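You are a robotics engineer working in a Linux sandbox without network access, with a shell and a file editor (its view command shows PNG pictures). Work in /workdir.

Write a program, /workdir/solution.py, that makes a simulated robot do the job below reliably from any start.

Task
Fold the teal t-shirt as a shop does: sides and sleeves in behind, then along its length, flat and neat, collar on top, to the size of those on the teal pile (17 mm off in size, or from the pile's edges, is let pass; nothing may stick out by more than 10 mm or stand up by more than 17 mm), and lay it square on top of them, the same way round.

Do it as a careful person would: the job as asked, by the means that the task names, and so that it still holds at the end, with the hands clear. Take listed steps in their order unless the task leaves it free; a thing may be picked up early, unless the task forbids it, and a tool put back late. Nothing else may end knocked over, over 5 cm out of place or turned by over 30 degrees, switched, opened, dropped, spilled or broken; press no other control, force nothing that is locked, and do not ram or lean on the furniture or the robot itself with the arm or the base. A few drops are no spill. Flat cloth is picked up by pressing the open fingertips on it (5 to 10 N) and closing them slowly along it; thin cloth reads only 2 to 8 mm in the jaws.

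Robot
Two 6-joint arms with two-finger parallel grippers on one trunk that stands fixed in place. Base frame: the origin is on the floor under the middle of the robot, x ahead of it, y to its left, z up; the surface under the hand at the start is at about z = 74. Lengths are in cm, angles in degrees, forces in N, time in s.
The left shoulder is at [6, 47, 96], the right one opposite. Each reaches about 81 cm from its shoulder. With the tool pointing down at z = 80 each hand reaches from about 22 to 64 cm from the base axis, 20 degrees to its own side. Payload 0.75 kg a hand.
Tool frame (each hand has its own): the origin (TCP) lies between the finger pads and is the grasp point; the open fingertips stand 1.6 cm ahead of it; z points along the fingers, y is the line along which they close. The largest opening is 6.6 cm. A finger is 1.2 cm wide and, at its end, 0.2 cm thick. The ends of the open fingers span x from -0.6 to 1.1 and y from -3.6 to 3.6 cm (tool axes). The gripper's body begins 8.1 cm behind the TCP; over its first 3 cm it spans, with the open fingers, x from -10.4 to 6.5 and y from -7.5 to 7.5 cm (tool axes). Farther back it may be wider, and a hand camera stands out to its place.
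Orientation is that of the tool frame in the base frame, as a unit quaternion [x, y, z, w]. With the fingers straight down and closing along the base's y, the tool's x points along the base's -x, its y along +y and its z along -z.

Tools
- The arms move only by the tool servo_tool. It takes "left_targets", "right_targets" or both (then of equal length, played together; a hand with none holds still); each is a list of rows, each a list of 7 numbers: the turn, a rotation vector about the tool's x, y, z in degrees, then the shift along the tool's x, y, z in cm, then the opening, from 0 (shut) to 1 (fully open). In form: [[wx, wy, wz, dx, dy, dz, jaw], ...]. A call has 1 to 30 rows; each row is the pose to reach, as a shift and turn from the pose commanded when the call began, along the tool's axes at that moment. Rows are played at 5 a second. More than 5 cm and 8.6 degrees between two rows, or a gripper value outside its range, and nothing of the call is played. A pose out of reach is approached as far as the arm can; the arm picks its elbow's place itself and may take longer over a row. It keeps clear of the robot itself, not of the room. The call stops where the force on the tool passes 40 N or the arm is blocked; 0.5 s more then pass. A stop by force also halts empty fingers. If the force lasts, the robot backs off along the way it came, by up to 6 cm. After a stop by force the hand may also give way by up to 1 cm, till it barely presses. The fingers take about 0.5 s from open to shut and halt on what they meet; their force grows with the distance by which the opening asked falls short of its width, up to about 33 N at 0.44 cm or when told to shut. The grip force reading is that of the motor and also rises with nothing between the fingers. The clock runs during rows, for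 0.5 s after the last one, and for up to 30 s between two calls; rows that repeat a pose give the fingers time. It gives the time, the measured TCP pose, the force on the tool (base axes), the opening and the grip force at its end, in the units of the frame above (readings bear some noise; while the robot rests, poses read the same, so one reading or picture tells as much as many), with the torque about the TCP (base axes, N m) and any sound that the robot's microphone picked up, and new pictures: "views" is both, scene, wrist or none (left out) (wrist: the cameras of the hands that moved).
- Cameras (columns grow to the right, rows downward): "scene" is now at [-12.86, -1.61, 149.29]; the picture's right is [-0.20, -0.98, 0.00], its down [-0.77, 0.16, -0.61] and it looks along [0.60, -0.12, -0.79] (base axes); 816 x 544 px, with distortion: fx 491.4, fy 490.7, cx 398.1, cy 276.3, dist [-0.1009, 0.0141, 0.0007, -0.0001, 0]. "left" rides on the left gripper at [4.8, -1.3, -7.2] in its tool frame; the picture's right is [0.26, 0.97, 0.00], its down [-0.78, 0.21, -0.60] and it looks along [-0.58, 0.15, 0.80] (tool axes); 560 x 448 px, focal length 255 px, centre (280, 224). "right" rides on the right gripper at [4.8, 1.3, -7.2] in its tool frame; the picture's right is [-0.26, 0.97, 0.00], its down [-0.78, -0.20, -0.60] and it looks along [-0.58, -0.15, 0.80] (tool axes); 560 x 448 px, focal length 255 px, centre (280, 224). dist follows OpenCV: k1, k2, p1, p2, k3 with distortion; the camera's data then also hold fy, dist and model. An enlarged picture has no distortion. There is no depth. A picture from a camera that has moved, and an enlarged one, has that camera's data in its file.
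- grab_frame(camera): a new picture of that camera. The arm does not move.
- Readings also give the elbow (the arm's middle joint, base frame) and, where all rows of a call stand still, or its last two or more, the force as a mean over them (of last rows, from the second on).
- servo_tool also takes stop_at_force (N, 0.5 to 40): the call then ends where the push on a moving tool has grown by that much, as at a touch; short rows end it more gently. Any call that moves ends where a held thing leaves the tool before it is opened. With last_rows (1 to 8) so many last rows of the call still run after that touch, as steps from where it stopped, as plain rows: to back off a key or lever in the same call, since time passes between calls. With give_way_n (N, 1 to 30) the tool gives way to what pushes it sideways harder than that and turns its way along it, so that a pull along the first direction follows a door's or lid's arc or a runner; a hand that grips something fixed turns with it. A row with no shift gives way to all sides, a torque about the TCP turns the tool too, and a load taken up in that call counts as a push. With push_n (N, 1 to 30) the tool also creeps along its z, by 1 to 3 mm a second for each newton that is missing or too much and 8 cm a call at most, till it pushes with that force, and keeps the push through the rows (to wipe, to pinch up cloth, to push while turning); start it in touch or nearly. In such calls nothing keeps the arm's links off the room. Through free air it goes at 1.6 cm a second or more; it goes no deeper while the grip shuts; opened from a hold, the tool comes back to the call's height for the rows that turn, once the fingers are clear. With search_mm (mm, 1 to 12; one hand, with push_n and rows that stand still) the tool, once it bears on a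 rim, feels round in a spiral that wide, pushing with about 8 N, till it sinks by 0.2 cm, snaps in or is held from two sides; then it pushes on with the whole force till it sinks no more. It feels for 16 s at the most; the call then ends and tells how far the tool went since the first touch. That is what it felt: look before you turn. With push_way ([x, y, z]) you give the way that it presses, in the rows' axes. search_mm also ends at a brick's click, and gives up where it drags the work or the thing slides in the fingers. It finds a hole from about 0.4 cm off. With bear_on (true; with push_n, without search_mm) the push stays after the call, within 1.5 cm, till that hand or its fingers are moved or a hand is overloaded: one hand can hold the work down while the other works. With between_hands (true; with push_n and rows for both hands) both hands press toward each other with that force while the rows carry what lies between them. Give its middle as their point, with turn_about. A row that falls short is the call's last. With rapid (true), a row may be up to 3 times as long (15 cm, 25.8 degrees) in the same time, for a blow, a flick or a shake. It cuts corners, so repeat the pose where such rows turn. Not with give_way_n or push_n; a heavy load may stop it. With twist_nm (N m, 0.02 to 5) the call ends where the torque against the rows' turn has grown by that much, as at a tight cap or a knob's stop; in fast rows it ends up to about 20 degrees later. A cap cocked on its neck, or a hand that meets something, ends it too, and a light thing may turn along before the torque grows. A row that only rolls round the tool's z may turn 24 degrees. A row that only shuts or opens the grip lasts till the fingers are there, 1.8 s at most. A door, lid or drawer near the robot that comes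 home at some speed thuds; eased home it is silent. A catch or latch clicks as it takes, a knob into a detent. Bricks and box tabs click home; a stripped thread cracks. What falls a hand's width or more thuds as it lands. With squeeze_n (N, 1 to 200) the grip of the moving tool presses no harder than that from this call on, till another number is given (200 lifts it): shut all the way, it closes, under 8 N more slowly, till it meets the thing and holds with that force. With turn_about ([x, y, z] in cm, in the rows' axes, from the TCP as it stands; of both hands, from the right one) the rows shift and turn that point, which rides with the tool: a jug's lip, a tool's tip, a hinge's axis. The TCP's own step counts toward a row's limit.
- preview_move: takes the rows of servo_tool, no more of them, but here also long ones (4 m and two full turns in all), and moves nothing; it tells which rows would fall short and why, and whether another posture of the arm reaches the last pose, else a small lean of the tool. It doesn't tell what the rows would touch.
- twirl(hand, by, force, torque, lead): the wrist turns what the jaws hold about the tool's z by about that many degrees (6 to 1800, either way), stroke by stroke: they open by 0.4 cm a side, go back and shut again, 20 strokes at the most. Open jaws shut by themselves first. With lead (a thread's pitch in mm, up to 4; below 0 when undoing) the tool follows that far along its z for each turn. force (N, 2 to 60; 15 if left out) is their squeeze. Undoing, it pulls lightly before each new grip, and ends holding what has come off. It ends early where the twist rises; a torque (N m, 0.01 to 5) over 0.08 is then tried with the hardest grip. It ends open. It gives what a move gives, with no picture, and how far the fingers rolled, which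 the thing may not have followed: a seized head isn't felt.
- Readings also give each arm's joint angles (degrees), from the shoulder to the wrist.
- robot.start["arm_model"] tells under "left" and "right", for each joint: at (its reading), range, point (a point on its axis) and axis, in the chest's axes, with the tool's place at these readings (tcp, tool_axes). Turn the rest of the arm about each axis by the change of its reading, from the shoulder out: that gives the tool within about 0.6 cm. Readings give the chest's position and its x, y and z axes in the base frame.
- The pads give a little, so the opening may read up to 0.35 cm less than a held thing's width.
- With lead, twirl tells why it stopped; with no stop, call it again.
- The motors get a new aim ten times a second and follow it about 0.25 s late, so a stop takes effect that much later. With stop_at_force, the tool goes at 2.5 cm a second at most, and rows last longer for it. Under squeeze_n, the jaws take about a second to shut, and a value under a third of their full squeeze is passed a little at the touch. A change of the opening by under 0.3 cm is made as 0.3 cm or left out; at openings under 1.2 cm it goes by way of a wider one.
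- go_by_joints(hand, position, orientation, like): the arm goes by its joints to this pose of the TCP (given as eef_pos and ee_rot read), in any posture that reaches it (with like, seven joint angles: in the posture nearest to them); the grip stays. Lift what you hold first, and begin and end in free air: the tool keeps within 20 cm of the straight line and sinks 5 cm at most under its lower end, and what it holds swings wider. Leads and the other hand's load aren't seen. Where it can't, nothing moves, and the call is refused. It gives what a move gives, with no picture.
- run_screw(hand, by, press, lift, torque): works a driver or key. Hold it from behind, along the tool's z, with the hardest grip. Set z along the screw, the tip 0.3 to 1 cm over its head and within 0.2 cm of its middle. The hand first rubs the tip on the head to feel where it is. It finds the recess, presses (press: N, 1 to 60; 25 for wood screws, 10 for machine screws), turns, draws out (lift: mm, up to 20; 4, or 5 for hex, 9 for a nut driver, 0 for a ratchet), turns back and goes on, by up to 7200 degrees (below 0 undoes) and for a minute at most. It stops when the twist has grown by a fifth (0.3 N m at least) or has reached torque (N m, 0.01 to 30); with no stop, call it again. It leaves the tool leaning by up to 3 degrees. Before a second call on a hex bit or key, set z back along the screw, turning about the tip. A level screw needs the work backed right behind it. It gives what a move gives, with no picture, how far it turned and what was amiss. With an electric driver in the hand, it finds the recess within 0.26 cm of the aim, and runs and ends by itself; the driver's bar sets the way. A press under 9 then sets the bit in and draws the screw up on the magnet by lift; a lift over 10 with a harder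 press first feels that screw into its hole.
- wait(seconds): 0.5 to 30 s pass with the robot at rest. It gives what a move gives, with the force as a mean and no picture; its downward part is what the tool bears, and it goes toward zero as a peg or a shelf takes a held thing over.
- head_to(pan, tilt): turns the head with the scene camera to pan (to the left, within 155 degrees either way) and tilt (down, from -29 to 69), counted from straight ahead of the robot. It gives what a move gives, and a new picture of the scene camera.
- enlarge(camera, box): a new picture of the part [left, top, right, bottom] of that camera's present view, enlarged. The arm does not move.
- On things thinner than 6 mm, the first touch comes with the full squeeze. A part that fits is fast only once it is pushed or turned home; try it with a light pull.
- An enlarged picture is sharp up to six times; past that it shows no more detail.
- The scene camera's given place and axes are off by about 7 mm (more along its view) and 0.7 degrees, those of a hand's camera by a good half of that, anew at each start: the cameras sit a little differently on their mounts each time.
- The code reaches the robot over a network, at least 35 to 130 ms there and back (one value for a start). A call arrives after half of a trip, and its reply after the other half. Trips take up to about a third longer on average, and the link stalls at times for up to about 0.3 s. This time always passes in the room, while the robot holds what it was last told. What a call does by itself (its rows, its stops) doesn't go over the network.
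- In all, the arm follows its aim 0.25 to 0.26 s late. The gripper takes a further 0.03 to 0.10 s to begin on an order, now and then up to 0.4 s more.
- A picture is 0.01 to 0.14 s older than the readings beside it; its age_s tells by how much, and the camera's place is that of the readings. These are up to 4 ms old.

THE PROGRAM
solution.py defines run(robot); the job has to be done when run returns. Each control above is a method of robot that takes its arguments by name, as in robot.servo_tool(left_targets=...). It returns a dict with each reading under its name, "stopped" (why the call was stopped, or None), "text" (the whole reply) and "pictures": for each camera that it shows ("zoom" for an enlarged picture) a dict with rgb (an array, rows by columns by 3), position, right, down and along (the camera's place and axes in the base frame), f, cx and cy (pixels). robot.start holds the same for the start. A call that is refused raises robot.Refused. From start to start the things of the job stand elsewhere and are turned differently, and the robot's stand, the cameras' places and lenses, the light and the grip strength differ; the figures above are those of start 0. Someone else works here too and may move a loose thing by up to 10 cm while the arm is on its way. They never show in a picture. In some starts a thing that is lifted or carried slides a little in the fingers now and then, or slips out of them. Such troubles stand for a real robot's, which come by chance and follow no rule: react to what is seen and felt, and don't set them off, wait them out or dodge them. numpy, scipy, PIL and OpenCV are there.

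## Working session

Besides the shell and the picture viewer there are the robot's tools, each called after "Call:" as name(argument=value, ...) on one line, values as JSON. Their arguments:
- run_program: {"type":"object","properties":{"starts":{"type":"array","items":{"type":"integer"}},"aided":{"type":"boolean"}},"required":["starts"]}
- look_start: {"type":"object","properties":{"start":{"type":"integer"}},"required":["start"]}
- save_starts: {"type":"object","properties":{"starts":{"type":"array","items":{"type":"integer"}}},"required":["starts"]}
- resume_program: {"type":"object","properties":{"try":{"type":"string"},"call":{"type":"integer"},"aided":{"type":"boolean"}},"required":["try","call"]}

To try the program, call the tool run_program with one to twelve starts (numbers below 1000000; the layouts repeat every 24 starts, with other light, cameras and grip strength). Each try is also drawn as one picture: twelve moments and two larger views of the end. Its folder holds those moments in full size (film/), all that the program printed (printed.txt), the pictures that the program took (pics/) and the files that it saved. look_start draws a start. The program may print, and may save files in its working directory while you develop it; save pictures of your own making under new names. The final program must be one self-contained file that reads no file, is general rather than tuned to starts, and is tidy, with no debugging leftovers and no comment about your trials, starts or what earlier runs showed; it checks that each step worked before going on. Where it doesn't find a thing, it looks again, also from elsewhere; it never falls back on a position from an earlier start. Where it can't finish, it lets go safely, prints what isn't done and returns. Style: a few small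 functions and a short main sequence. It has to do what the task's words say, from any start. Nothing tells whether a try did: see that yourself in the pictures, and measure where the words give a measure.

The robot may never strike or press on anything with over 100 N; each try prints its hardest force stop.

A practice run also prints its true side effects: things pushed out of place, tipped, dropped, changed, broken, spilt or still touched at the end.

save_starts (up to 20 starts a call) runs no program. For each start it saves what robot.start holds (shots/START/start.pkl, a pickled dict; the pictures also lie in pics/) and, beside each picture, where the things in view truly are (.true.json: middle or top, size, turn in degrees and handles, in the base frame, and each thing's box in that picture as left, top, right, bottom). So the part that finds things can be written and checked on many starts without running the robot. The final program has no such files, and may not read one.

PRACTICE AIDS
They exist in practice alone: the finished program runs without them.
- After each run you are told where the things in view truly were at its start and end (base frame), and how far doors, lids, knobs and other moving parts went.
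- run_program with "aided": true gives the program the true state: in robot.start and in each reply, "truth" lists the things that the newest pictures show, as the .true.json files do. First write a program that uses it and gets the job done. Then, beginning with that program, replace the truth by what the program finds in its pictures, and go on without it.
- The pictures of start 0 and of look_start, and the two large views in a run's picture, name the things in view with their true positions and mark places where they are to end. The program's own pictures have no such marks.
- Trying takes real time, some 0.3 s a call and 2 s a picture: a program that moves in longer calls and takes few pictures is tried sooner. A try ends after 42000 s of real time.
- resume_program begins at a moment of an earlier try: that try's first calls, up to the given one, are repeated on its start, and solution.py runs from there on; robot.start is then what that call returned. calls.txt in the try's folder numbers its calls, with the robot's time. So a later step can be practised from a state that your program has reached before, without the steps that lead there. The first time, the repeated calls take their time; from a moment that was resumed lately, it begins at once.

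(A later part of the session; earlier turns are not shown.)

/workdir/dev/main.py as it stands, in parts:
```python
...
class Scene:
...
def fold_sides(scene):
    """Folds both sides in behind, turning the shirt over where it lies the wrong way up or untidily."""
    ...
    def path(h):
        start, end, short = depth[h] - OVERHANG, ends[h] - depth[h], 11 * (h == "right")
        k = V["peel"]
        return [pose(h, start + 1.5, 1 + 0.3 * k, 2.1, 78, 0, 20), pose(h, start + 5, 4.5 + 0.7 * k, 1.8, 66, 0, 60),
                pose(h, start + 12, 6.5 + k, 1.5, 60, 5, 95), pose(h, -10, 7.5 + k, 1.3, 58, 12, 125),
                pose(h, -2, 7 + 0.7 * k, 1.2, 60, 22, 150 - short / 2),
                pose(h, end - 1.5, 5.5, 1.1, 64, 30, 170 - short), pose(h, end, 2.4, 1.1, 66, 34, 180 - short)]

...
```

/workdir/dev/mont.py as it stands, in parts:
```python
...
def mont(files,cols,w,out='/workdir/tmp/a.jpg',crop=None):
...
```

```bash
cd /workdir; python3 dev/mont.py 4 480 runs/031_start{84,86,88,90}/20_z_laid.png runs/031_start{84,86,88,90}/21_w_side.png runs/031_start{84,86,88,90}/11_z_strip.png; cat dev/mont.py; python3 -c "
import pickle
a=pickle.load(open('runs/031_start88/20_z_laid.pkl','rb'))
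print(a[1]); print(a[4])
a=pickle.load(open('runs/031_start88/02_start.pkl','rb'))
for t in a[-1]: print(t)
"
```

```text
import sys,cv2,numpy as np,glob
def mont(files,cols,w,out='/workdir/tmp/a.jpg',crop=None):
    ims=[]
    for f in files:
        im=cv2.imread(f) if isinstance(f,str) else f
        if crop: im=im[crop[1]:crop[3],crop[0]:crop[2]]
        h=int(w*.72); s=min(w/im.shape[1],h/im.shape[0]); im=cv2.resize(im,None,fx=s,fy=s,interpolation=cv2.INTER_AREA)
        c=np.zeros((h,w,3),'u1'); c[:im.shape[0],:im.shape[1]]=im[:h,:w]
        if isinstance(f,str): cv2.putText(c,f.split('runs/')[-1].replace('pics/','').replace('start','s')[:-4],(3,14),0,.45,(0,0,255),1)
        ims.append(c)
    while len(ims)%cols: ims.append(ims[0]*0)
    cv2.imwrite(out,np.vstack([np.hstack(ims[i:i+cols]) for i in range(0,len(ims),cols)]),[1,88])
if __name__=='__main__':
    mont(sys.argv[3:],int(sys.argv[1]),int(sys.argv[2]))
{'name': 'teal t-shirt', 'centre': [38.2, -7.8, 79.4], 'corners': [[27.9, 2.1, 78.8], [31.0, -18.2, 79.2], [45.4, -21.3, 78.8], [48.3, 0.7, 79.5]], 'top_z': 82.0, 'own_corners': [[43.4, -15.4, 79.0], [35.7, -14.2, 78.8], [36.9, -5.5, 78.6], [41.8, -5.5, 80.0]], 'lies_open': 0.31, 'neck': [38.2, -20.7, 78.3]}
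None
{'name': 'teal t-shirt', 'centre': [42.4, 6.3, 76.2], 'corners': [[31.3, 5.1, 75.5], [42.3, -3.2, 75.6], [53.2, 8.9, 75.1], [37.4, 18.2, 74.5]], 'top_z': 80.5, 'own_corners': [[37.3, 4.2, 74.3], [42.9, 6.8, 74.2], [45.4, -0.1, 74.1], [38.6, 18.0, 74.1]], 'lies_open': 0.22, 'neck': [47.2, 9.6, 74.2]}
{'name': 'folded teal t-shirt', 'centre': [40.8, -31.3, 77.1], 'size': [18.9, 22.9, 2.1], 'yaw': -84.0, 'tilt': 0, 'foot_top_z': [76.1, 78.2]}
{'name': 'folded teal t-shirt', 'centre': [42.0, -30.4, 75.0], 'size': [18.9, 22.9, 2.1], 'yaw': -86.0, 'tilt': 0, 'foot_top_z': [73.8, 76.2]}
```

View /workdir/tmp/a.jpg

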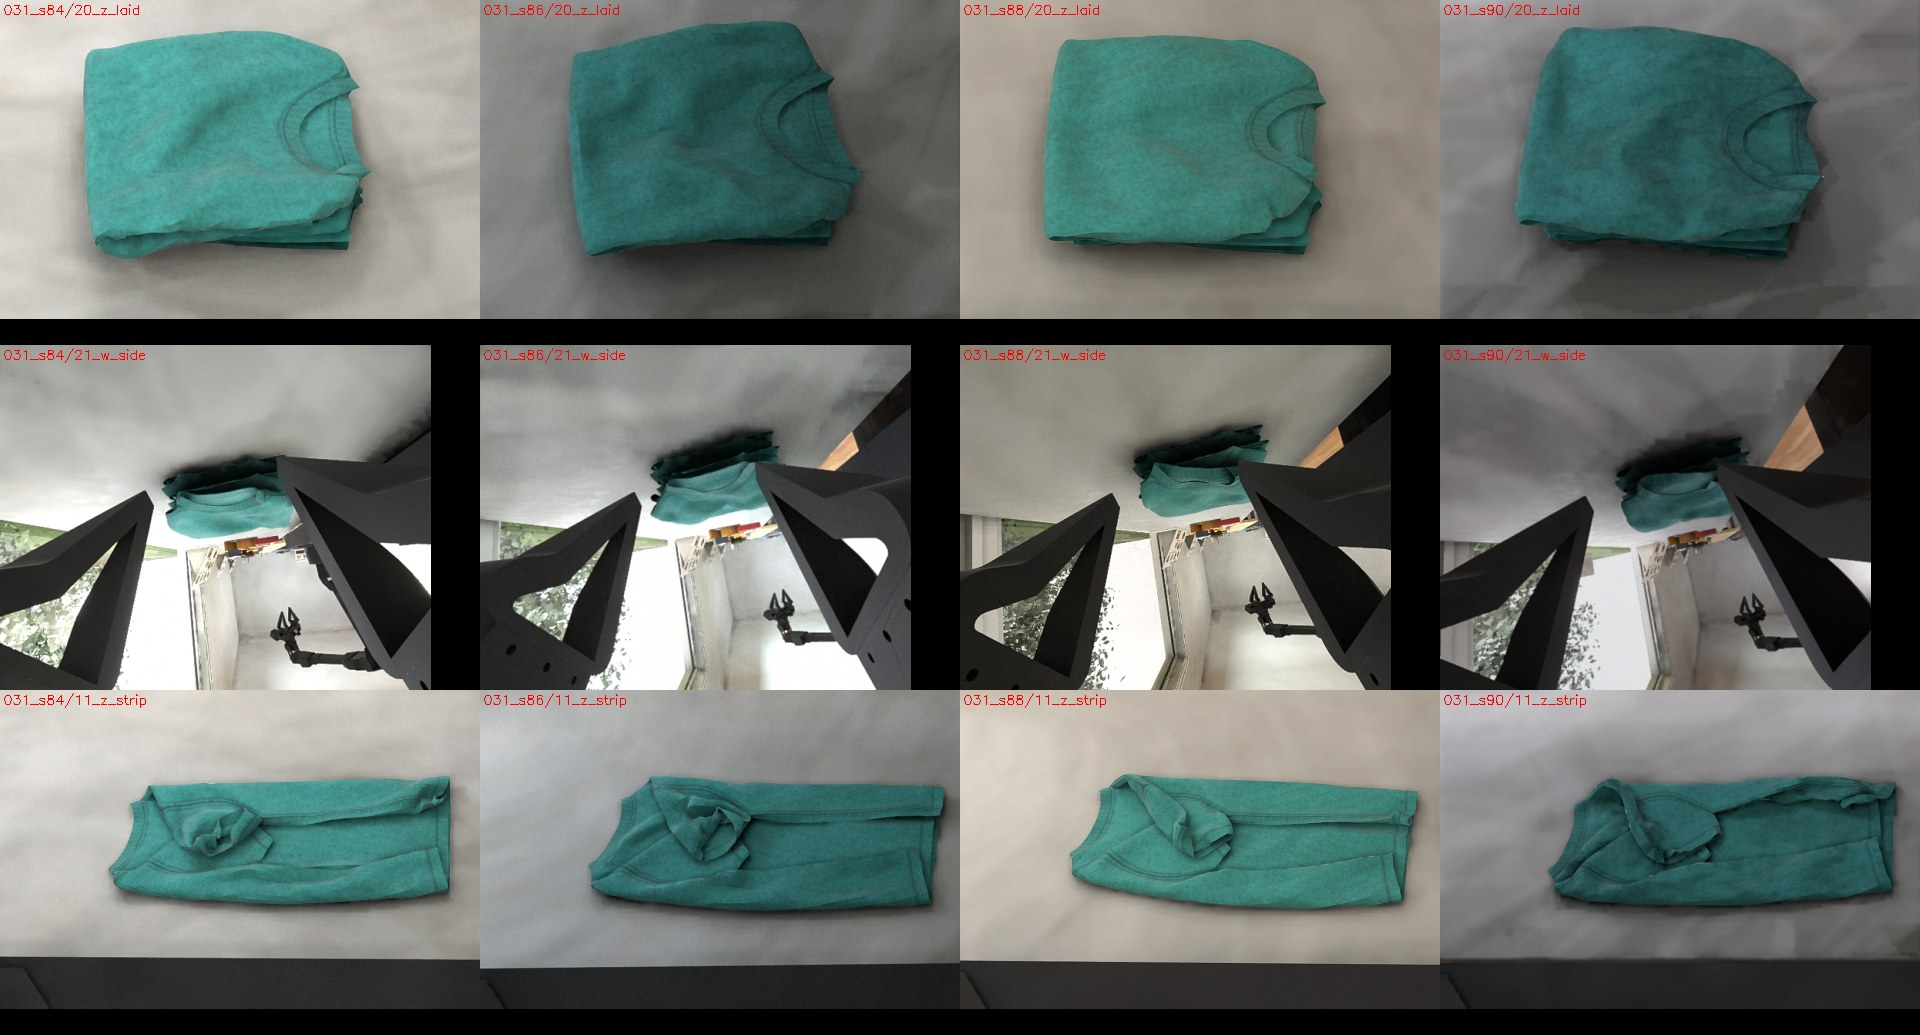

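```bash
cd /workdir; for s in 84 85 86 87 88 89 90 91 92 93 94 95; do echo == $s; grep -E "flat|diag|span|TROUBLE|MISS|MOVED|first fold" runs/031_start$s/log.txt | cut -c1-200; done; ls runs/031_start{89,92,94,95,87}/*.png | tr '\n' ' ' | sed 's/runs\/031_//g'
```

```text
== 84
[1754|109] span 46.16104938264977 44.16104938264977
[2279|119] diag [50.85 35.88] 38.187304939473805 1.0
[2623|128] span 35.657694599940285 34.657694599940285
[3051|141] flat [43.65 40.72] [82.57 82.46 78.83  1.    0.97  0.97] [-1.85  0.43] face 0.045 umin -12.8 True False
[3509|158] span 38.4 37.36697044402842
[3982|174] flat [40.71 42.31] [88.86 88.23 86.57  1.    0.97  0.97] [-1.13 -0.1 ] face 0.005 umin -10.3 True True
[3982|174] first fold [-9.45 -9.01] [8.4 8.7 9.1 9.3 9.4 9.6 9.6 9.5 9.4 9.1 9.1]
== 85
[1728|104] span 48.22123223985973 46.22123223985973
[2329|115] diag [49.83 37.74] 39.45825390814291 1.0
[2722|123] span 36.477715825871066 35.477715825871066
[3237|136] flat [44.12 40.54] [85.82 68.47 83.19  0.98  1.    1.  ] [-8.13  0.76] face 0.052 umin -16.9 True False
[3849|157] span 38.4 36.305168084787105
[4406|173] flat [42.17 40.7 ] [89.41 88.27 87.15  1.    1.    0.97] [-0.6   0.22] face 0.007 umin -11.1 True True
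[4406|173] first fold [-10.59 -10.3 ] [ 9.6 10.3 10.4 10.4 10.6 10.7 10.6 10.6 10.6 10.7 10.1]
== 86
[1876|114] span 49.53625097998039 47.53625097998039
[2406|125] diag [51.16 37.87] 36.05652838326981 0.9878048780487805
[3041|137] span 36.83465403373136 35.83465403373136
[3506|151] flat [42.01 42.64] [88.84 69.87 83.26  0.98  1.    1.  ] [-8.57  0.33] face 0.036 umin -15.1 True False
[4078|172] span 38.4 36.701296463636545
[4600|188] flat [41.76 41.65] [85.01 86.02 81.94  1.    1.    0.93] [ 1.06 -0.37] face 0.013 umin -9.5 True True
[4600|188] first fold [-10.14  -8.43] [8.1 8.2 8.6 9.  9.3 9.6 9.8 9.9 9.8 9.7 9.6]
== 87
[2064|124] span 46.846570071135524 44.846570071135524
[2506|135] diag [49.3  36.57] 37.76522481957041 0.9878048780487805
[3138|147] span 35 33.939343568648646
[3587|161] flat [43.22 41.1 ] [85.64 90.57 79.62  0.98  0.6   1.  ] [-6.07 11.37] face 0.035 umin -13.5 False False
[3587|161] TROUBLE the shirt does not lie flat
[4630|190] span 49.30122710721876 47.30122710721876
[5068|202] diag [48.8  36.99] 34.883448135749575 0.9878048780487805
[5474|214] span 35 33.346981197182345
[5966|227] flat [43.22 40.54] [84.36 61.48 80.    0.98  0.95  0.97] [-11.33   1.45] face 0.050 umin -13.6 True False
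[6639|248] span 38.4 35.77602467115165
[7207|264] flat [40.32 41.68] [87.5  94.37 83.73  0.83  0.97  1.  ] [2.6  2.02] face 0.016 umin -8.8 True True
[7207|264] first fold [-9.43 -9.5 ] [ 8.9  9.2  9.4  9.8 10.   9.9  9.5  9.4  9.2  9.4  9.3]
== 88
[1795|109] span 47.61406557955723 45.61406557955723
[2338|120] diag [50.72 36.61] 38.203946230010786 0.9878048780487805
[2701|128] span 36.06832794138189 35.06832794138189
[3176|142] flat [44.06 40.02] [82.14 69.47 78.61  0.98  1.    0.97] [-7.22  0.67] face 0.048 umin -13.6 True False
[3630|158] span 38.4 36.51995371530309
[4233|174] flat [42.33 41.39] [84.86 86.04 82.88  0.98  1.    1.  ] [1.25 0.1 ] face 0.008 umin -9.7 True True
[4233|174] first fold [-10.05  -9.68] [ 8.9  9.3  9.7 10.1 10.2 10.2 10.3 10.3 10.1  9.8  9.5]
== 89
[2200|113] span 46.30846890686834 44.30846890686834
[2699|124] diag [51.98 36.43] 41.08712934669383 1.0
[3082|132] span 37.46877648985854 36.46877648985854
[3528|145] flat [43.84 42.48] [86.41 86.41 77.97  0.98  1.    0.97] [-1.04  0.9 ] face 0.048 umin -15.7 True False
[3874|161] span 38.4 36.97514621364098
[4447|178] flat [42.43 41.39] [78.59 92.12 77.21  1.    1.    1.  ] [5.88 4.2 ] face 0.008 umin -9.6 True False
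[4753|191] span 35 33.92152328052257
[5094|204] flat [45.9  38.74] [78.9  76.33 68.53  0.69  1.    0.88] [-0.8   3.81] face 0.032 umin -13.9 False False
[5094|204] TROUBLE the shirt does not lie flat
== 90
[2185|115] span 47.43769752515924 45.43769752515924
[2663|125] diag [51.05 36.52] 36.536676095413526 0.9878048780487805
[3228|137] span 35.91741441626039 34.91741441626039
[3668|151] flat [43.98 41.11] [86.13 56.81 81.7   1.    1.    0.97] [-9.71  1.41] face 0.034 umin -15.9 True False
[4210|171] span 38.4 35.36886312817508
[4678|187] flat [41.11 41.04] [86.06 84.42 83.    0.98  0.88  1.  ] [-0.28 -0.24] face 0.007 umin -9.2 True True
[4678|187] first fold [-9.2  -7.78] [7.1 7.8 8.1 8.1 8.5 8.9 9.  9.  8.9 9.  8.7]
[4789|195] MISS ['right']
[6481|268] MISS ['left']
== 91
[1771|112] span 47.2606901653218 45.2606901653218
[2317|123] diag [51.35 36.14] 38.38775385682941 0.975609756097561
[2900|135] span 36.246629065759855 35.246629065759855
[3359|149] flat [43.59 40.86] [81.59 80.11 78.19  1.    1.    1.  ] [-1.75 -0.47] face 0.041 umin -13.4 True False
[3881|170] span 38.90957858764211 38.209578587642106
[4453|186] flat [40.74 42.65] [89.21 87.82 86.65  0.98  0.97  1.  ] [ 0.11 -0.76] face 0.008 umin -10.3 True True
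[4453|186] first fold [-10.    -9.86] [ 9.3  9.5  9.9 10.1 10.2 10.3 10.3 10.2 10.1  9.9  9.5]
== 92
[2073|128] span 43.581738456268695 41.581738456268695
[2642|139] diag [46.54 33.12] 53.721438805722975 0.6707317073170732
[2642|139] TROUBLE the shirt does not open
[3934|173] span 45.31661134637611 43.31661134637611
[4462|184] diag [51.9  35.78] 42.36062944058466 0.975609756097561
[4789|193] span 37.24033308930776 36.24033308930776
[5164|206] flat [44.73 39.62] [72.77 61.01 69.    1.    1.    1.  ] [-4.85 -0.32] face 0.009 umin -11.4 True False
[5400|219] span 37.715864985744325 36.715864985744325
[5737|232] flat [43.92 43.09] [87.85 83.22 84.32  0.98  1.    1.  ] [-3.21 -0.61] face 0.039 umin -15.8 True False
[6243|248] span 38.82206826093866 38.122068260938654
[6846|264] flat [40.68 42.47] [86.46 95.65 86.68  0.98  1.    1.  ] [2.88 2.23] face 0.007 umin -8.4 True False
[7261|277] span 36.15709257624025 35.15709257624025
[7722|290] flat [45.45 40.14] [82.26 81.06 69.77  0.79  0.97  1.  ] [-3.68  2.04] face 0.017 umin -16.7 True False
[7892|299] span 35.64135431628253 34.64135431628253
[8222|312] flat [45.06 40.99] [ 81.54 112.79  72.44   0.93   0.95   1.  ] [4.18 6.74] face 0.012 umin -11.0 True False
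[8418|322] span 35 31.811612090641752
[8677|335] flat [44.08 38.72] [77.83 93.95 63.43  0.76  1.    0.95] [3.87 8.34] face 0.041 umin -10.7 False False
[8677|335] TROUBLE the shirt does not lie flat
== 93
[2151|130] span 49.96338634290145 47.96338634290145
[2648|141] diag [50.48 37.62] 38.047970215457475 0.9878048780487805
[3163|150] span 36.57457802964682 35.57457802964682
[3614|163] flat [44.34 41.18] [86.17 63.83 79.21  0.98  0.97  1.  ] [-11.66   1.58] face 0.051 umin -16.0 True False
[4106|181] span 38.4 35.72480391674185
[4659|198] flat [40.74 41.71] [89.01 87.   85.29  0.98  0.97  0.97] [-0.97 -0.75] face 0.006 umin -10.1 True True
[4659|198] first fold [-9.65 -8.56] [7.9 8.2 8.9 9.1 9.2 9.4 9.6 9.6 9.5 9.2 9.2]
== 94
[1352|107] span 45.35137000563529 43.35137000563529
[1742|118] diag [48.6  36.19] 41.75148600154565 1.0
[2329|130] span 35 33.972558200871994
[2778|143] flat [43.92 39.75] [84.4  67.16 81.22  1.    1.    1.  ] [-6.4   0.32] face 0.041 umin -13.7 True False
[3454|165] span 38.4 36.64780839427122
[3923|181] flat [41.23 41.81] [86.81 97.28 86.61  1.    0.8   1.  ] [1.86 2.55] face 0.009 umin -9.6 True False
[4312|194] span 35.75990003659481 34.75990003659481
[4695|207] flat [44.   39.79] [84.33 52.65 71.17  0.93  0.7   0.95] [-6.69  2.45] face 0.037 umin -14.1 False False
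[4695|207] TROUBLE the shirt does not lie flat
== 95
[1420|101] span 45.30911686517188 43.30911686517188
[1979|112] diag [38.23 41.82] 53.36524498027858 0.7926829268292683
[2381|120] span 35.71763337268621 34.71763337268621
[2981|134] flat [34.11 40.86] [ 95.42 141.52  85.91   0.71   0.5    0.85] [-13.55  18.13] face 0.002 umin -11.6 False False
[2981|134] TROUBLE the shirt does not lie flat
[4006|158] span 45.158397114619305 43.158397114619305
[4542|169] diag [42.4  37.61] 43.94942719792307 0.5853658536585366
[4542|169] TROUBLE the shirt does not open
start87/02_start.png start87/03_make_room.png start87/04_make_room.png start87/05_make_room.png start87/06_spread.png start87/07_spread.png start87/08_fold_sides.png start87/09_spread.png start87/10_spread.png start87/11_spread.png start87/12_fold_sides.png start87/13_fold_sides.png start87/14_fold_sides.png start87/15_z_strip.png start87/16_line_up.png start87/17_z_station.png start87/18_draw_hem_onto_pile.png start87/19_fold_collar_over.png start87/20_z_drawn.png start87/21_check_result.png start87/22_z_laid.png start87/23_check_result.png start87/24_z_laid.png start87/25_w_side.png start87/film.png start89/02_start.png start89/03_make_room.png start89/04_make_room.png start89/05_make_room.png start89/06_spread.png start89/07_spread.png start89/08_fold_sides.png start89/09_fold_sides.png start89/10_fold_sides.png start89/11_w_side.png start89/12_run.png start89/13_z_laid.png start89/14_w_top.png start89/film.png start92/02_start.png start92/03_make_room.png start92/04_make_room.png start92/05_make_room.png start92/06_spread.png start92/07_spread.png start92/08_spread.png start92/09_spread.png start92/10_spread.png start92/11_fold_sides.png start92/12_fold_sides.png start92/13_fold_sides.png start92/14_fold_sides.png start92/15_fold_sides.png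 start92/16_fold_sides.png start92/17_w_side.png start92/18_run.png start92/19_z_laid.png start92/20_w_top.png start92/film.png start94/02_start.png start94/03_make_room.png start94/04_make_room.png start94/05_make_room.png start94/06_spread.png start94/07_spread.png start94/08_fold_sides.png start94/09_fold_sides.png start94/10_fold_sides.png start94/11_w_side.png start94/12_run.png start94/13_z_laid.png start94/14_w_top.png start94/film.png start95/02_start.png start95/03_make_room.png start95/04_make_room.png start95/05_make_room.png start95/06_spread.png start95/07_spread.png start95/08_fold_sides.png start95/09_spread.png start95/10_spread.png start95/11_spread.png start95/12_w_side.png start95/13_run.png start95/14_z_laid.png start95/15_w_top.png start95/film.png 
```

```bash
cd /workdir; python3 - <<'E'
import sys; sys.path.insert(0,'dev')
from mont import mont
f=[]
for s,names in ((89,'06_spread 07_spread 08_fold_sides 09_fold_sides 10_fold_sides'),(94,'06_spread 07_spread 08_fold_sides 09_fold_sides 10_fold_sides'),(92,'06_spread 07_spread 11_fold_sides 12_fold_sides 13_fold_sides'),(87,'06_spread 07_spread 08_fold_sides 12_fold_sides 13_fold_sides'),(95,'05_make_room 06_spread 07_spread 10_spread 11_spread')):
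    f+=[f'runs/031_start{s}/{n}.png' for n in names.split()]
mont(f,5,400,crop=(50,150,850,726))
E
```

```text
(no output)
```

View /workdir/tmp/a.jpg

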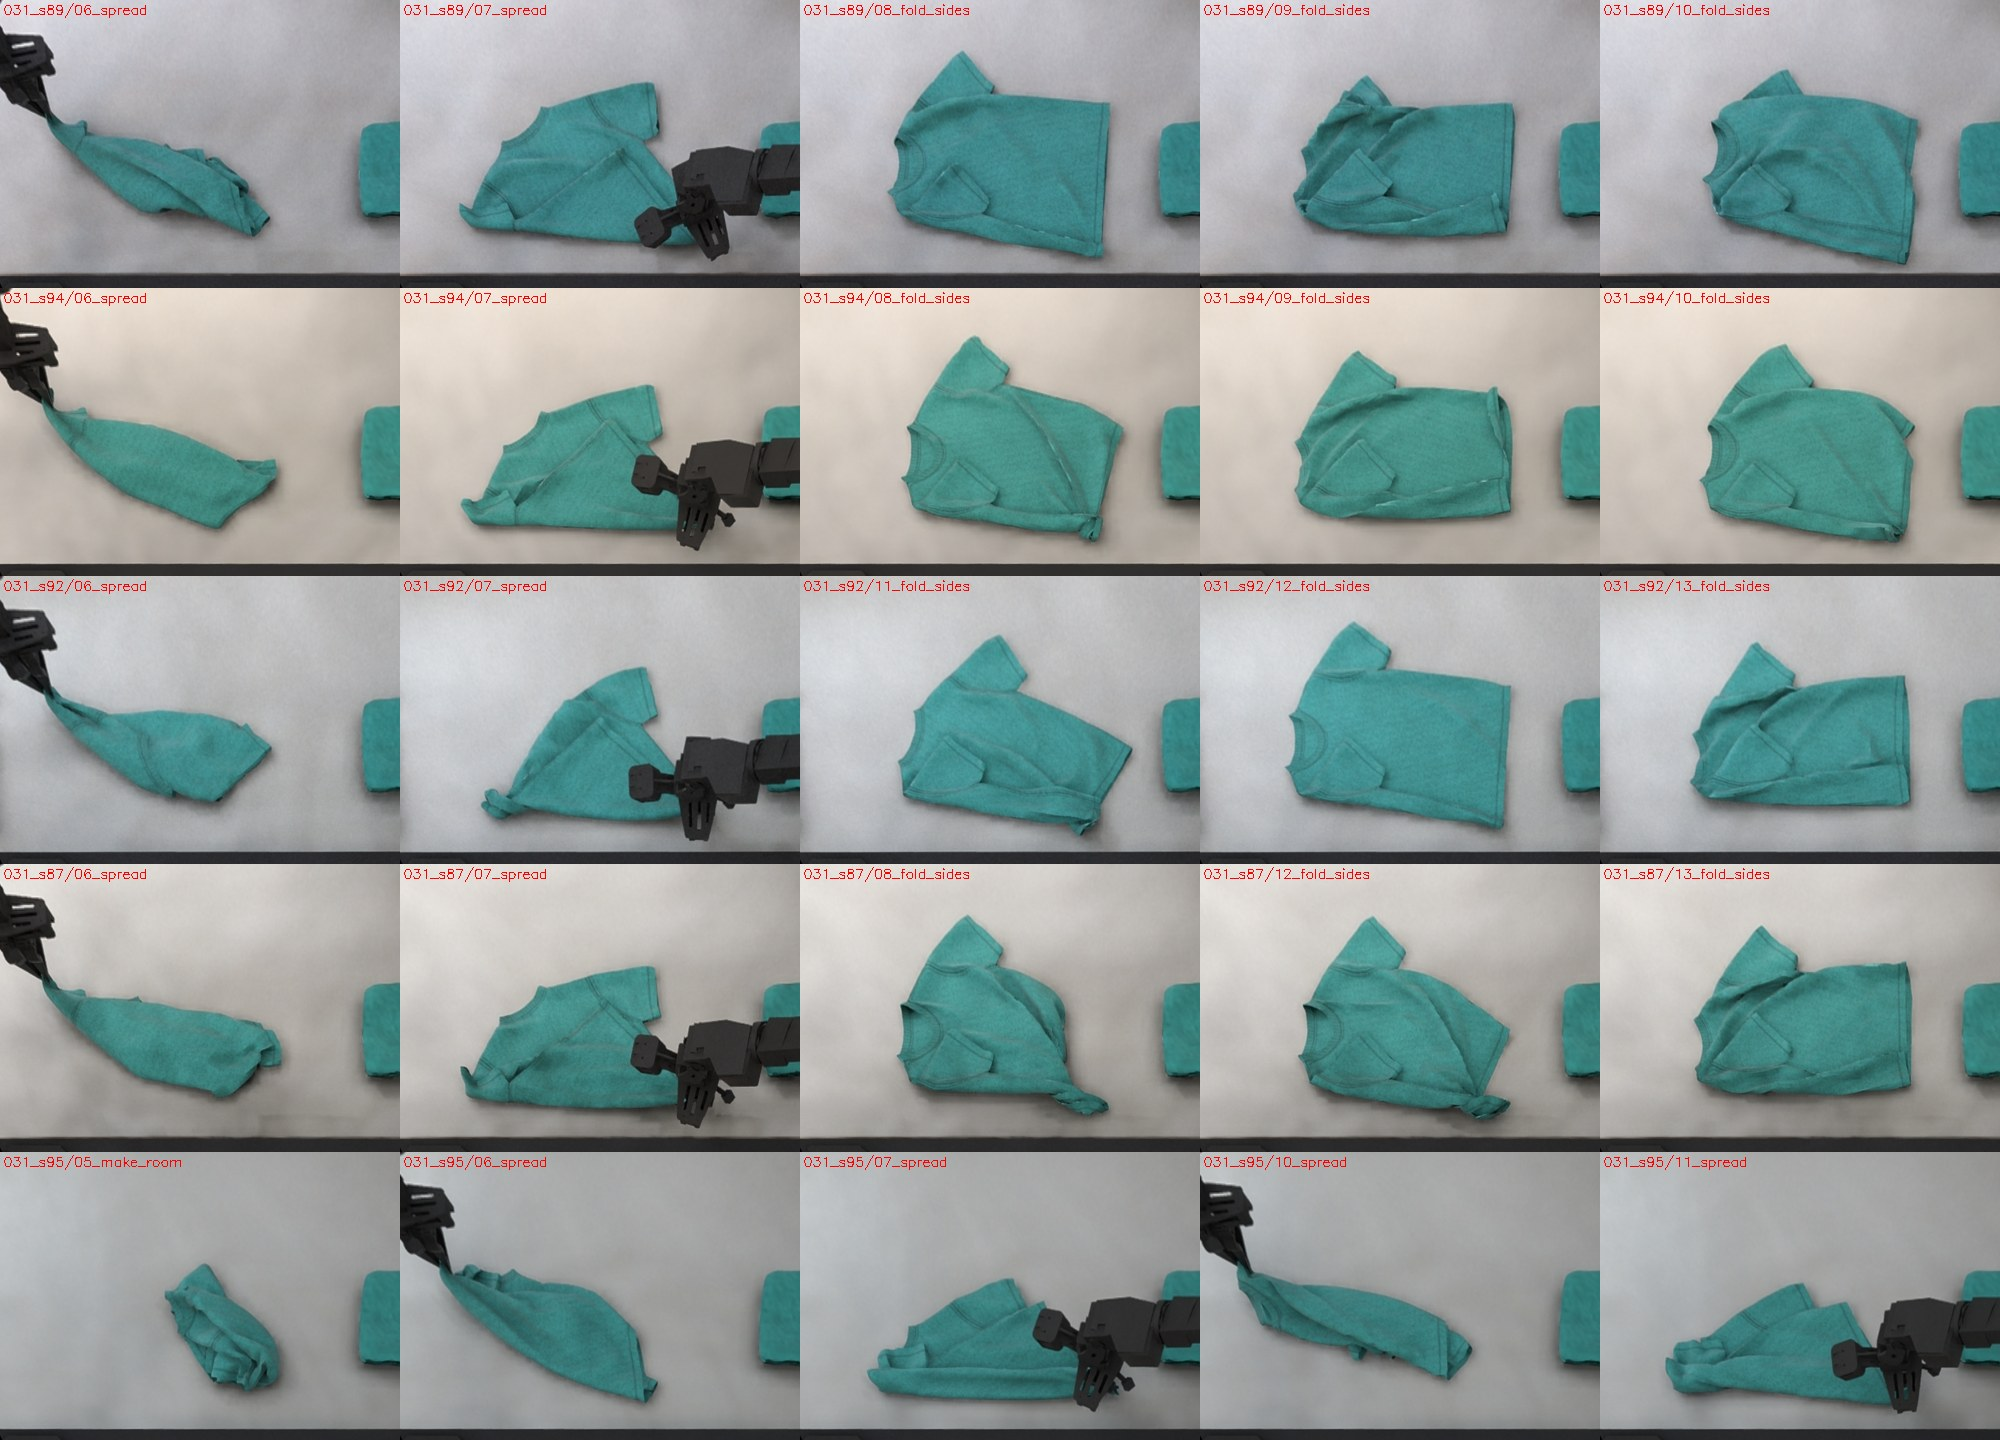

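```bash
cd /workdir; python3 - <<'E'
import sys; sys.path.insert(0,'dev')
from mont import mont
import glob
f=[]
for s in (84,85,86,88,90,91,93):
    g=sorted(glob.glob(f'runs/031_start{s}/*fold_sides.png')); f+=g[:2]
f+=['runs/031_start89/08_fold_sides.png','runs/031_start89/09_fold_sides.png']
mont(f,4,500,crop=(150,220,800,690))
E
grep -n -A26 "span 38.4" runs/031_start89/log.txt | cut -c1-250 | head -24
```

```text
100:[3874|161] span 38.4 36.97514621364098
101-  t=164.6 | l [76.9 33.5 41. ] e[-0.2 -0.1 -0.3] lean69 F[-10   0  -3] T[0.06 0.18 0.  ] o0.31 g20 | r [65. -3. 41.] e[-0.2  0.2 -0.7] lean75 F[-6 -5 -2] T[0.09 0.01 0.04] o0.16 g33
102-  t=168.9 | l [33.7 38.6  1.5] e[ 0.6 -0.3  0.5] lean13 F[1 0 2] T[0.01 0.09 0.01] o0.31 g21 | r [26.   1.   1.5] e[0.3 0.4 0.8] lean3 F[0 1 0] T[-0.11 -0.04  0.01] o0.16 g33
103-  t=172.0 | r [37.1  1.4  1.2] e[-0.1  0.1  0.4] lean9 F[-2 -2  1] T[-0.13  0.02  0.1 ] o0.16 g33
104-  t=172.8 | r [37.1  1.2  0.8] e[0.  0.3 0.6] lean9 F[ 0 -1  2] T[-0.11  0.07  0.06] o0.16 g33
105-  t=174.8 | l [30.7 38.6  8.5] e[-0.4  0.  -0.5] lean13 F[ 0  0 -4] T[-0.06 -0.1  -0.03] o2.92 g0 | r [40.1  1.2  7.8] e[-0.3 -0.2 -1.9] lean9 F[ 4  5 -2] T[ 0.13 -0.07 -0.06] o2.92 g0
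106-  t=177.8 | l [24. 64. 38.] e[-0.2 -0.2 -0.4] lean0 F[-2 -3 -3] T[ 0.12 -0.1   0.  ] o6.59 g0 | r [ 24. -64.  38.] e[-0.1  0.2 -0.7] lean0 F[-2  3 -3] T[-0.02 -0.1  -0.02] o6.59 g0
107-[4447|178]   pile? [43.83 19.32] [  -6.34 1016.5     0.79]
108-[4447|178]   pile? [ 41.78 -21.83] [-90.   405.52   0.88]
109-[4447|178] look 09_fold_sides area 1067 top_z 77.8
110-[4447|178] flat [42.43 41.39] [78.59 92.12 77.21  1.    1.    1.  ] [5.88 4.2 ] face 0.008 umin -9.6 True False
111-  t=181.9 | r [54.3  0.4  8.8] e[-0.  -0.2  0.1] lean28 F[-6 -6  1] T[-0.09  0.07  0.04] o4.60 g0 | l [53.2 34.3  8.3] e[ 0.2 -0.   0.6] lean0 F[1 0 2] T[0.05 0.14 0.  ] o4.60 g0
112-  t=183.1 | r [54.3  0.4  2.6] e[ 0.1 -0.   0.4] lean28 F[-3 -2  1] T[-0.11  0.12  0.03] o4.60 g0 | l [53.2 34.3  2.1] e[ 0.3 -0.2  0.7] lean0 F[2 0 2] T[0.1  0.13 0.  ] o4.60 g0
113-  t=184.2 | r [54.2  0.5 -0.4] e[0.4 0.3 1.3] lean28 F[-7 -6  7] T[0.07 0.11 0.05] o4.60 g0 | l [52.9 34.5 -0.9] e[ 0.6 -0.4  1.2] lean0 F[ 1  0 14] T[0.21 0.52 0.  ] o4.64 g1
114-  t=189.7 | r [54.2  0.5 -0.4] e[0.2 0.6 1.3] lean28 F[-4 -4  6] T[ 0.04 -0.04 -0.03] o0.39 g5 | l [52.9 34.5 -0.9] e[ 0.6 -0.3  1.1] lean0 F[ 0  0 11] T[0.05 0.11 0.02] o0.20 g32
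115-  t=190.7 | r [54.3  0.4  3.3] e[-0.6 -0.1 -2.3] lean28 F[ 8  7 -4] T[ 0.11 -0.05 -0.01] o0.39 g5 | l [53.2 34.3  2.8] e[-0.8  0.1 -1.8] lean0 F[ 0  0 -3] T[-0.06 -0.12  0.  ] o0.20 g32
116-[4753|191] span 35 33.92152328052257
117-  t=194.1 | l [75.2 30.5 42. ] e[-0.3  0.  -0.2] lean68 F[-10   1  -4] T[0.06 0.24 0.  ] o0.20 g31 | r [65. -3. 42.] e[ 0.1  0.1 -1.3] lean76 F[-3 -2 -2] T[-0.08  0.14 -0.04] o0.31 g3
118-  t=198.5 | l [33.  36.6  1.5] e[ 0.5 -0.3  0.5] lean13 F[ 1 -1  2] T[0.08 0.11 0.02] o0.20 g32 | r [27.5  2.   1.5] e[0.3 0.2 0.7] lean7 F[1 0 2] T[-0.15  0.01 -0.04] o0.31 g3
119-  t=200.5 | l [33.  36.6  8.5] e[-0.5  0.1 -0.7] lean13 F[ 0  1 -3] T[ 0.   -0.08 -0.02] o2.96 g0 | r [27.5  2.   8.5] e[-0.1 -0.6 -1.8] lean7 F[ 0  0 -2] T[ 0.11 -0.01  0.  ] o2.92 g0
120-  t=203.7 | l [24. 64. 38.] e[-0.3 -0.1 -0.5] lean0 F[-2 -2 -3] T[ 0.09 -0.09 -0.03] o6.59 g0 | r [ 24. -64.  38.] e[-0.1  0.2 -0.6] lean0 F[-2  2 -3] T[-0.13 -0.06 -0.04] o6.59 g0
121-[5094|204]   pile? [43.28 17.1 ] [ -15.13 1099.69    0.8 ]
122-[5094|204]   pile? [ 41.78 -21.83] [-90.   405.65   0.88]
123-[5094|204] look 10_fold_sides area 1154 top_z 77.1
```

View /workdir/tmp/a.jpg

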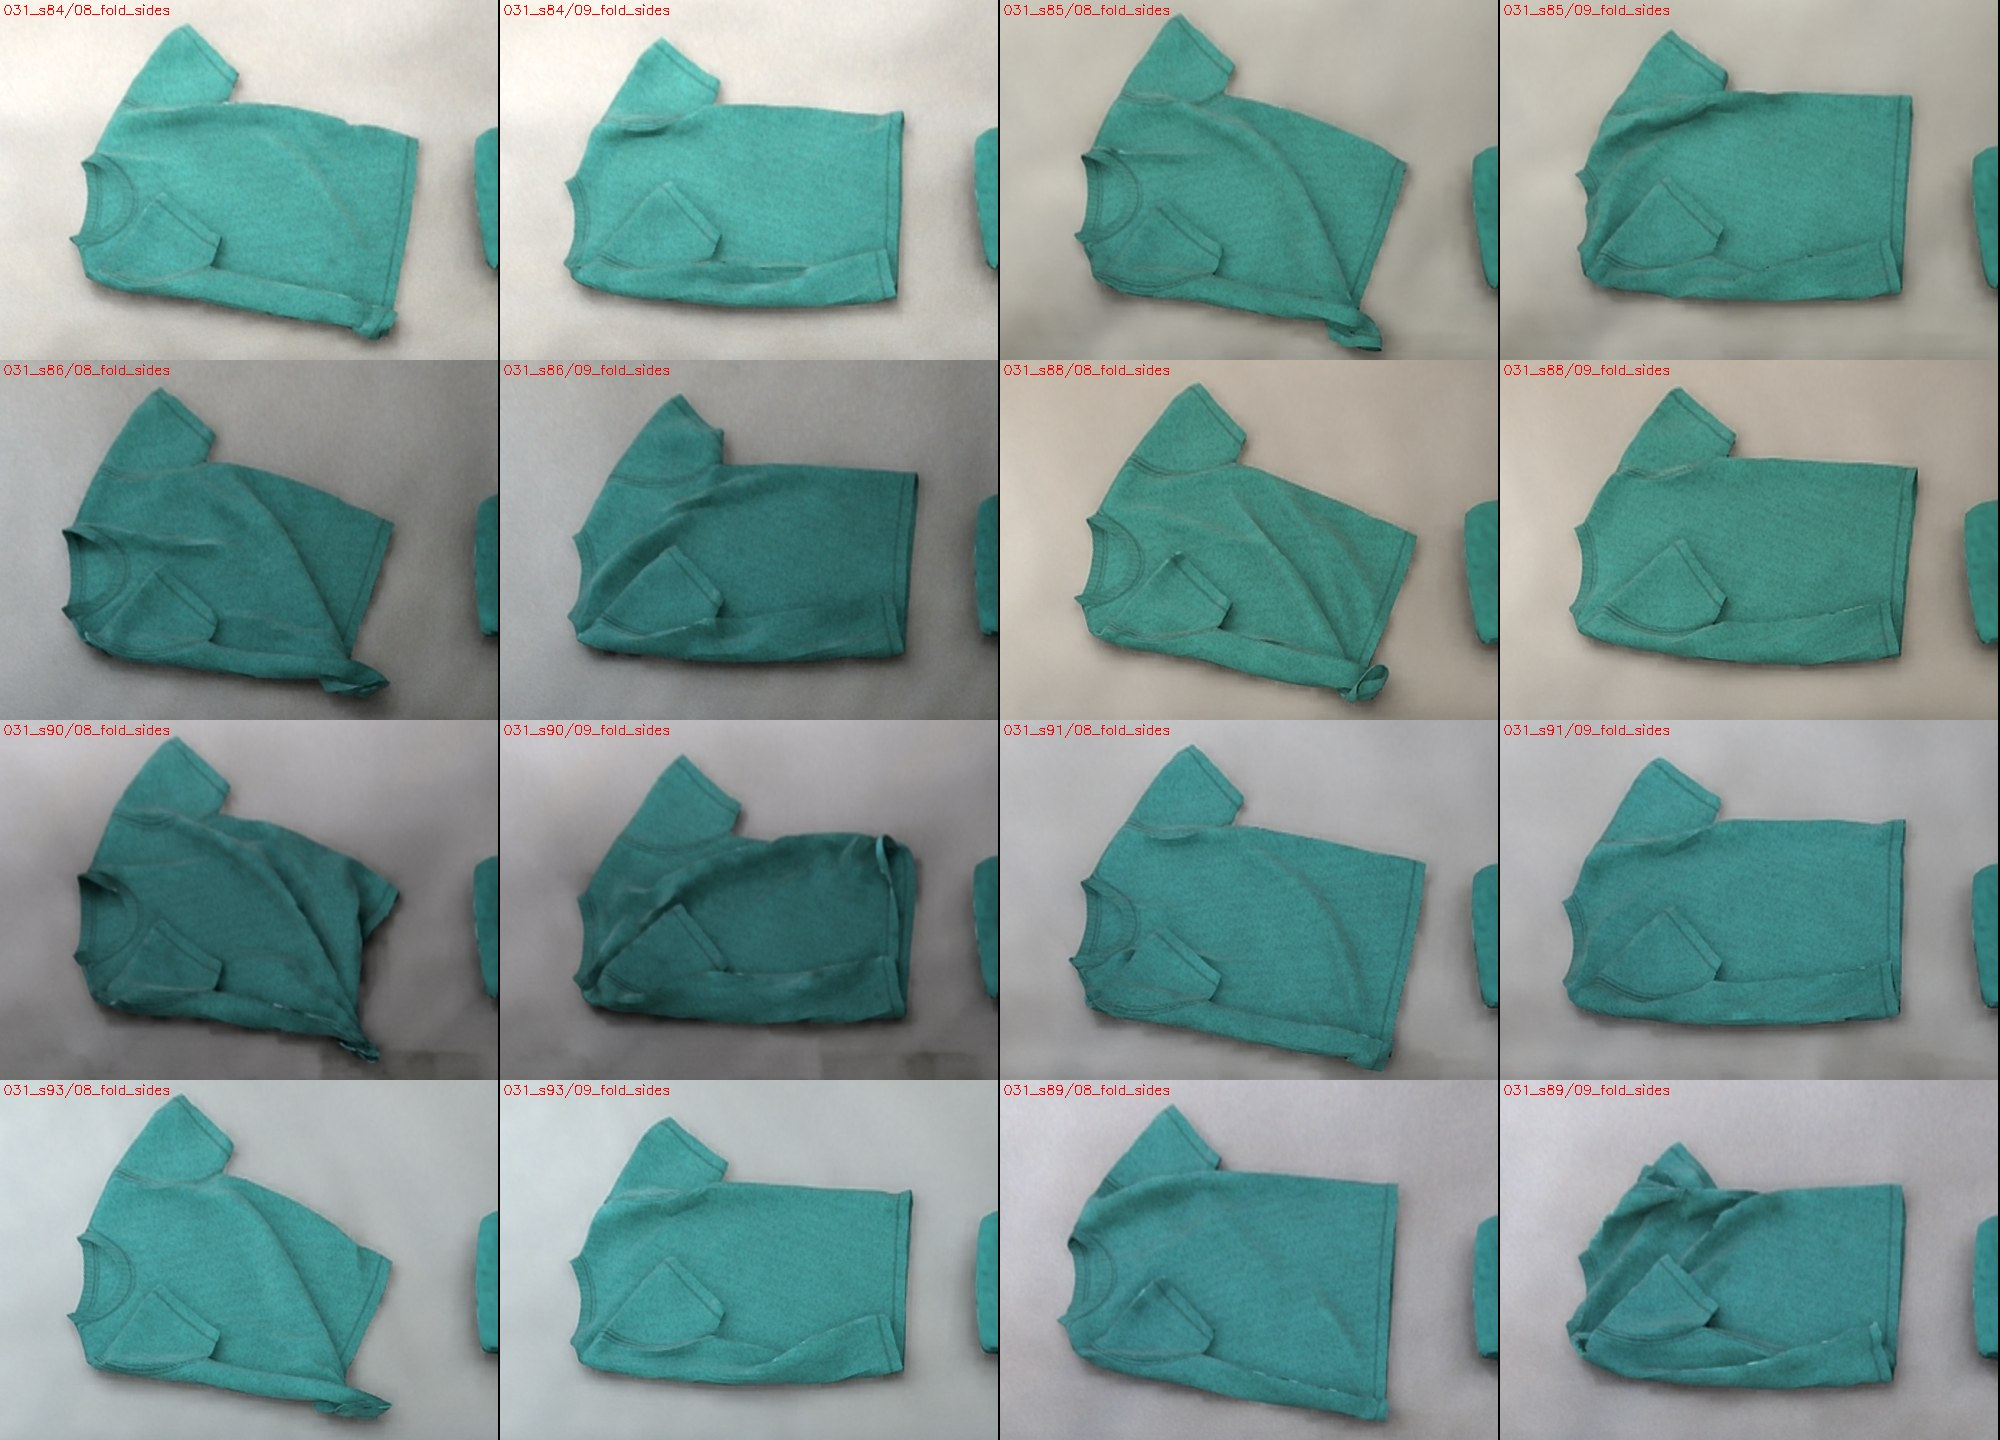

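```bash
cd /workdir; python3 - <<'E'
import sys; sys.path.insert(0,'dev')
from mont import mont
import glob,cv2
f=[glob.glob(f'runs/031_start{s}/*z_strip.png')[0] for s in (84,86,88,90,85,87,91,93)]
print(cv2.imread(f[0]).shape)
mont(f,3,660,crop=(150,100,816,520))
E
ls runs | grep 015 | head -3; grep -n -i -B2 -A32 "def far_side\|def second" runs/015_start54/solution.py | head -90
```

```text
(542, 816, 3)
015_start50
015_start51
015_start52
96-    ds=np.arange(lo,hi,1.); xs=[side*max(side*l[abs(l[:,1]-d)<.6,0],default=0) for d in ds]
97-    b,a=np.polyfit(ds,xs,1); log('edge',side,np.round(xs[::3],1)); return a,b
98:def far_side():
99-    arms=J.arms; view,o=look('oneside'); top,low,arm,q=parts(o,Frame((42,J.y0+40),87)); log('face',neckline(view,top)); close_up(top(0,-22),'z_oneside',1.2)
100-    F=Frame(top.origin,angle(top.origin-low(0,-43.5))); a,b=side_line(F.local(o),-1,-40,-7)
101-    A,B=F(max(a-8*b+18.7,8.8),-8),F(a-40*b+18.7,-40); line=Frame(A,angle(A-B))
102-    sleeve=[(arm(20.1,-13.5),arm.heading-122),(arm(20,-14),line.heading-90),(arm(20.1,-13.5),arm.heading-122),(arm(18.6,-16),line.heading-90)][SV]
103-    insist(arms.gather,{'right':(low(16.3-2.8,-41.6),low.heading-90),'left':sleeve}); goals={}; arches={}
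104-    for h in HANDS:
105-        u,v=line.local(arms.place(h)); goals[h]=line(-u+1.0,v),np.clip(2*wrap(line.heading-90-arms.closing[h]),-90,90); arches[h]=u+1
106-    if SV==2: arches['left']=4.5
107-    fold_over(goals,line.heading+90,25,1.0,arches,True); arms.release(*HANDS,toward={h:line.heading+90 for h in HANDS})
108-    return F.heading
109-def box(o,heading):
110-    F=Frame(o.mean(0),heading)
111-    for _ in range(2):
112-        l=F.local(o); lo,hi=l[:,1].min(),l[:,1].max(); (a1,b1),(a2,b2)=(side_line(l,s,lo+3.5,hi-4) for s in (-1,1))
113-        F=Frame(F((a1+a2)/2,0),F.heading-np.degrees(np.arctan((b1+b2)/2)))
114-    l=F.local(o); hi=l[:,1].max(); lo=np.median(l[(abs(l[:,0])<7)&(l[:,1]<l[:,1].min()+4),1]); log('box',F(0,hi),F.heading,hi-lo,a2-a1,np.ptp(l,axis=0))
115-    return Frame(F(0,hi),F.heading),hi-lo,a2-a1
116-def end_spots(o,F,W,bite):
117-    l=F.local(o); u=max(W/2-2.3,6.8)
118-    return {h:(F(s*u,l[abs(l[:,0]-s*u)<.6,1].min()+bite),F.heading+180) for h,s in (('right',-1),('left',1))}
119-def half(heading):
120-    arms=J.arms; view,o=look('strip',.6); F,L,W=box(o,heading); close_up(F(0,-18),'z_strip',1.2); H=F.heading
121-    spots=end_spots(o,F,W,2.8); insist(arms.gather,spots,stances={'right':(270,-np.clip(2.8*(spots['right'][0][0]-26),6,14))})
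122-    fold=F.local(np.array([F(0,-40)[0],max(-5,J.pile[:,1].max()+4)]))[1]; uv={h:F.local(spots[h][0])*[1.02,1] for h in HANDS}
123-    def pose(h,d,z):
124-        xy=F(uv[h][0],d+uv[h][1]+L-2.8); return at(xy,z),arms.upright(h,xy,0,H+90,14*(h=='right')),0
125-    need(arms.move({h:[pose(h,fold-6.5,20)] for h in HANDS},step=2.6,views='scene'),'predrag')
126-    _,o=look('drawn',.6); l=F.local(o); c=l[abs(l[:,0])<8,1].max(); log('collar',c,fold+LEN)
127-    if abs(c-fold-LEN)>6: c=fold+LEN
128-    g=c-(2*22.6+.9-L)-3.1; f=c-22.6
129-    need(arms.move({h:[pose(h,f+4,15),pose(h,g-4,6.5),pose(h,g,2.3)] for h in HANDS},step=2.6,views='both') and all(map(arms.holds,HANDS)),'half'); arms.settle(*HANDS)
130-    arms.release(*HANDS,toward={h:H for h in HANDS},stroke=4)
```

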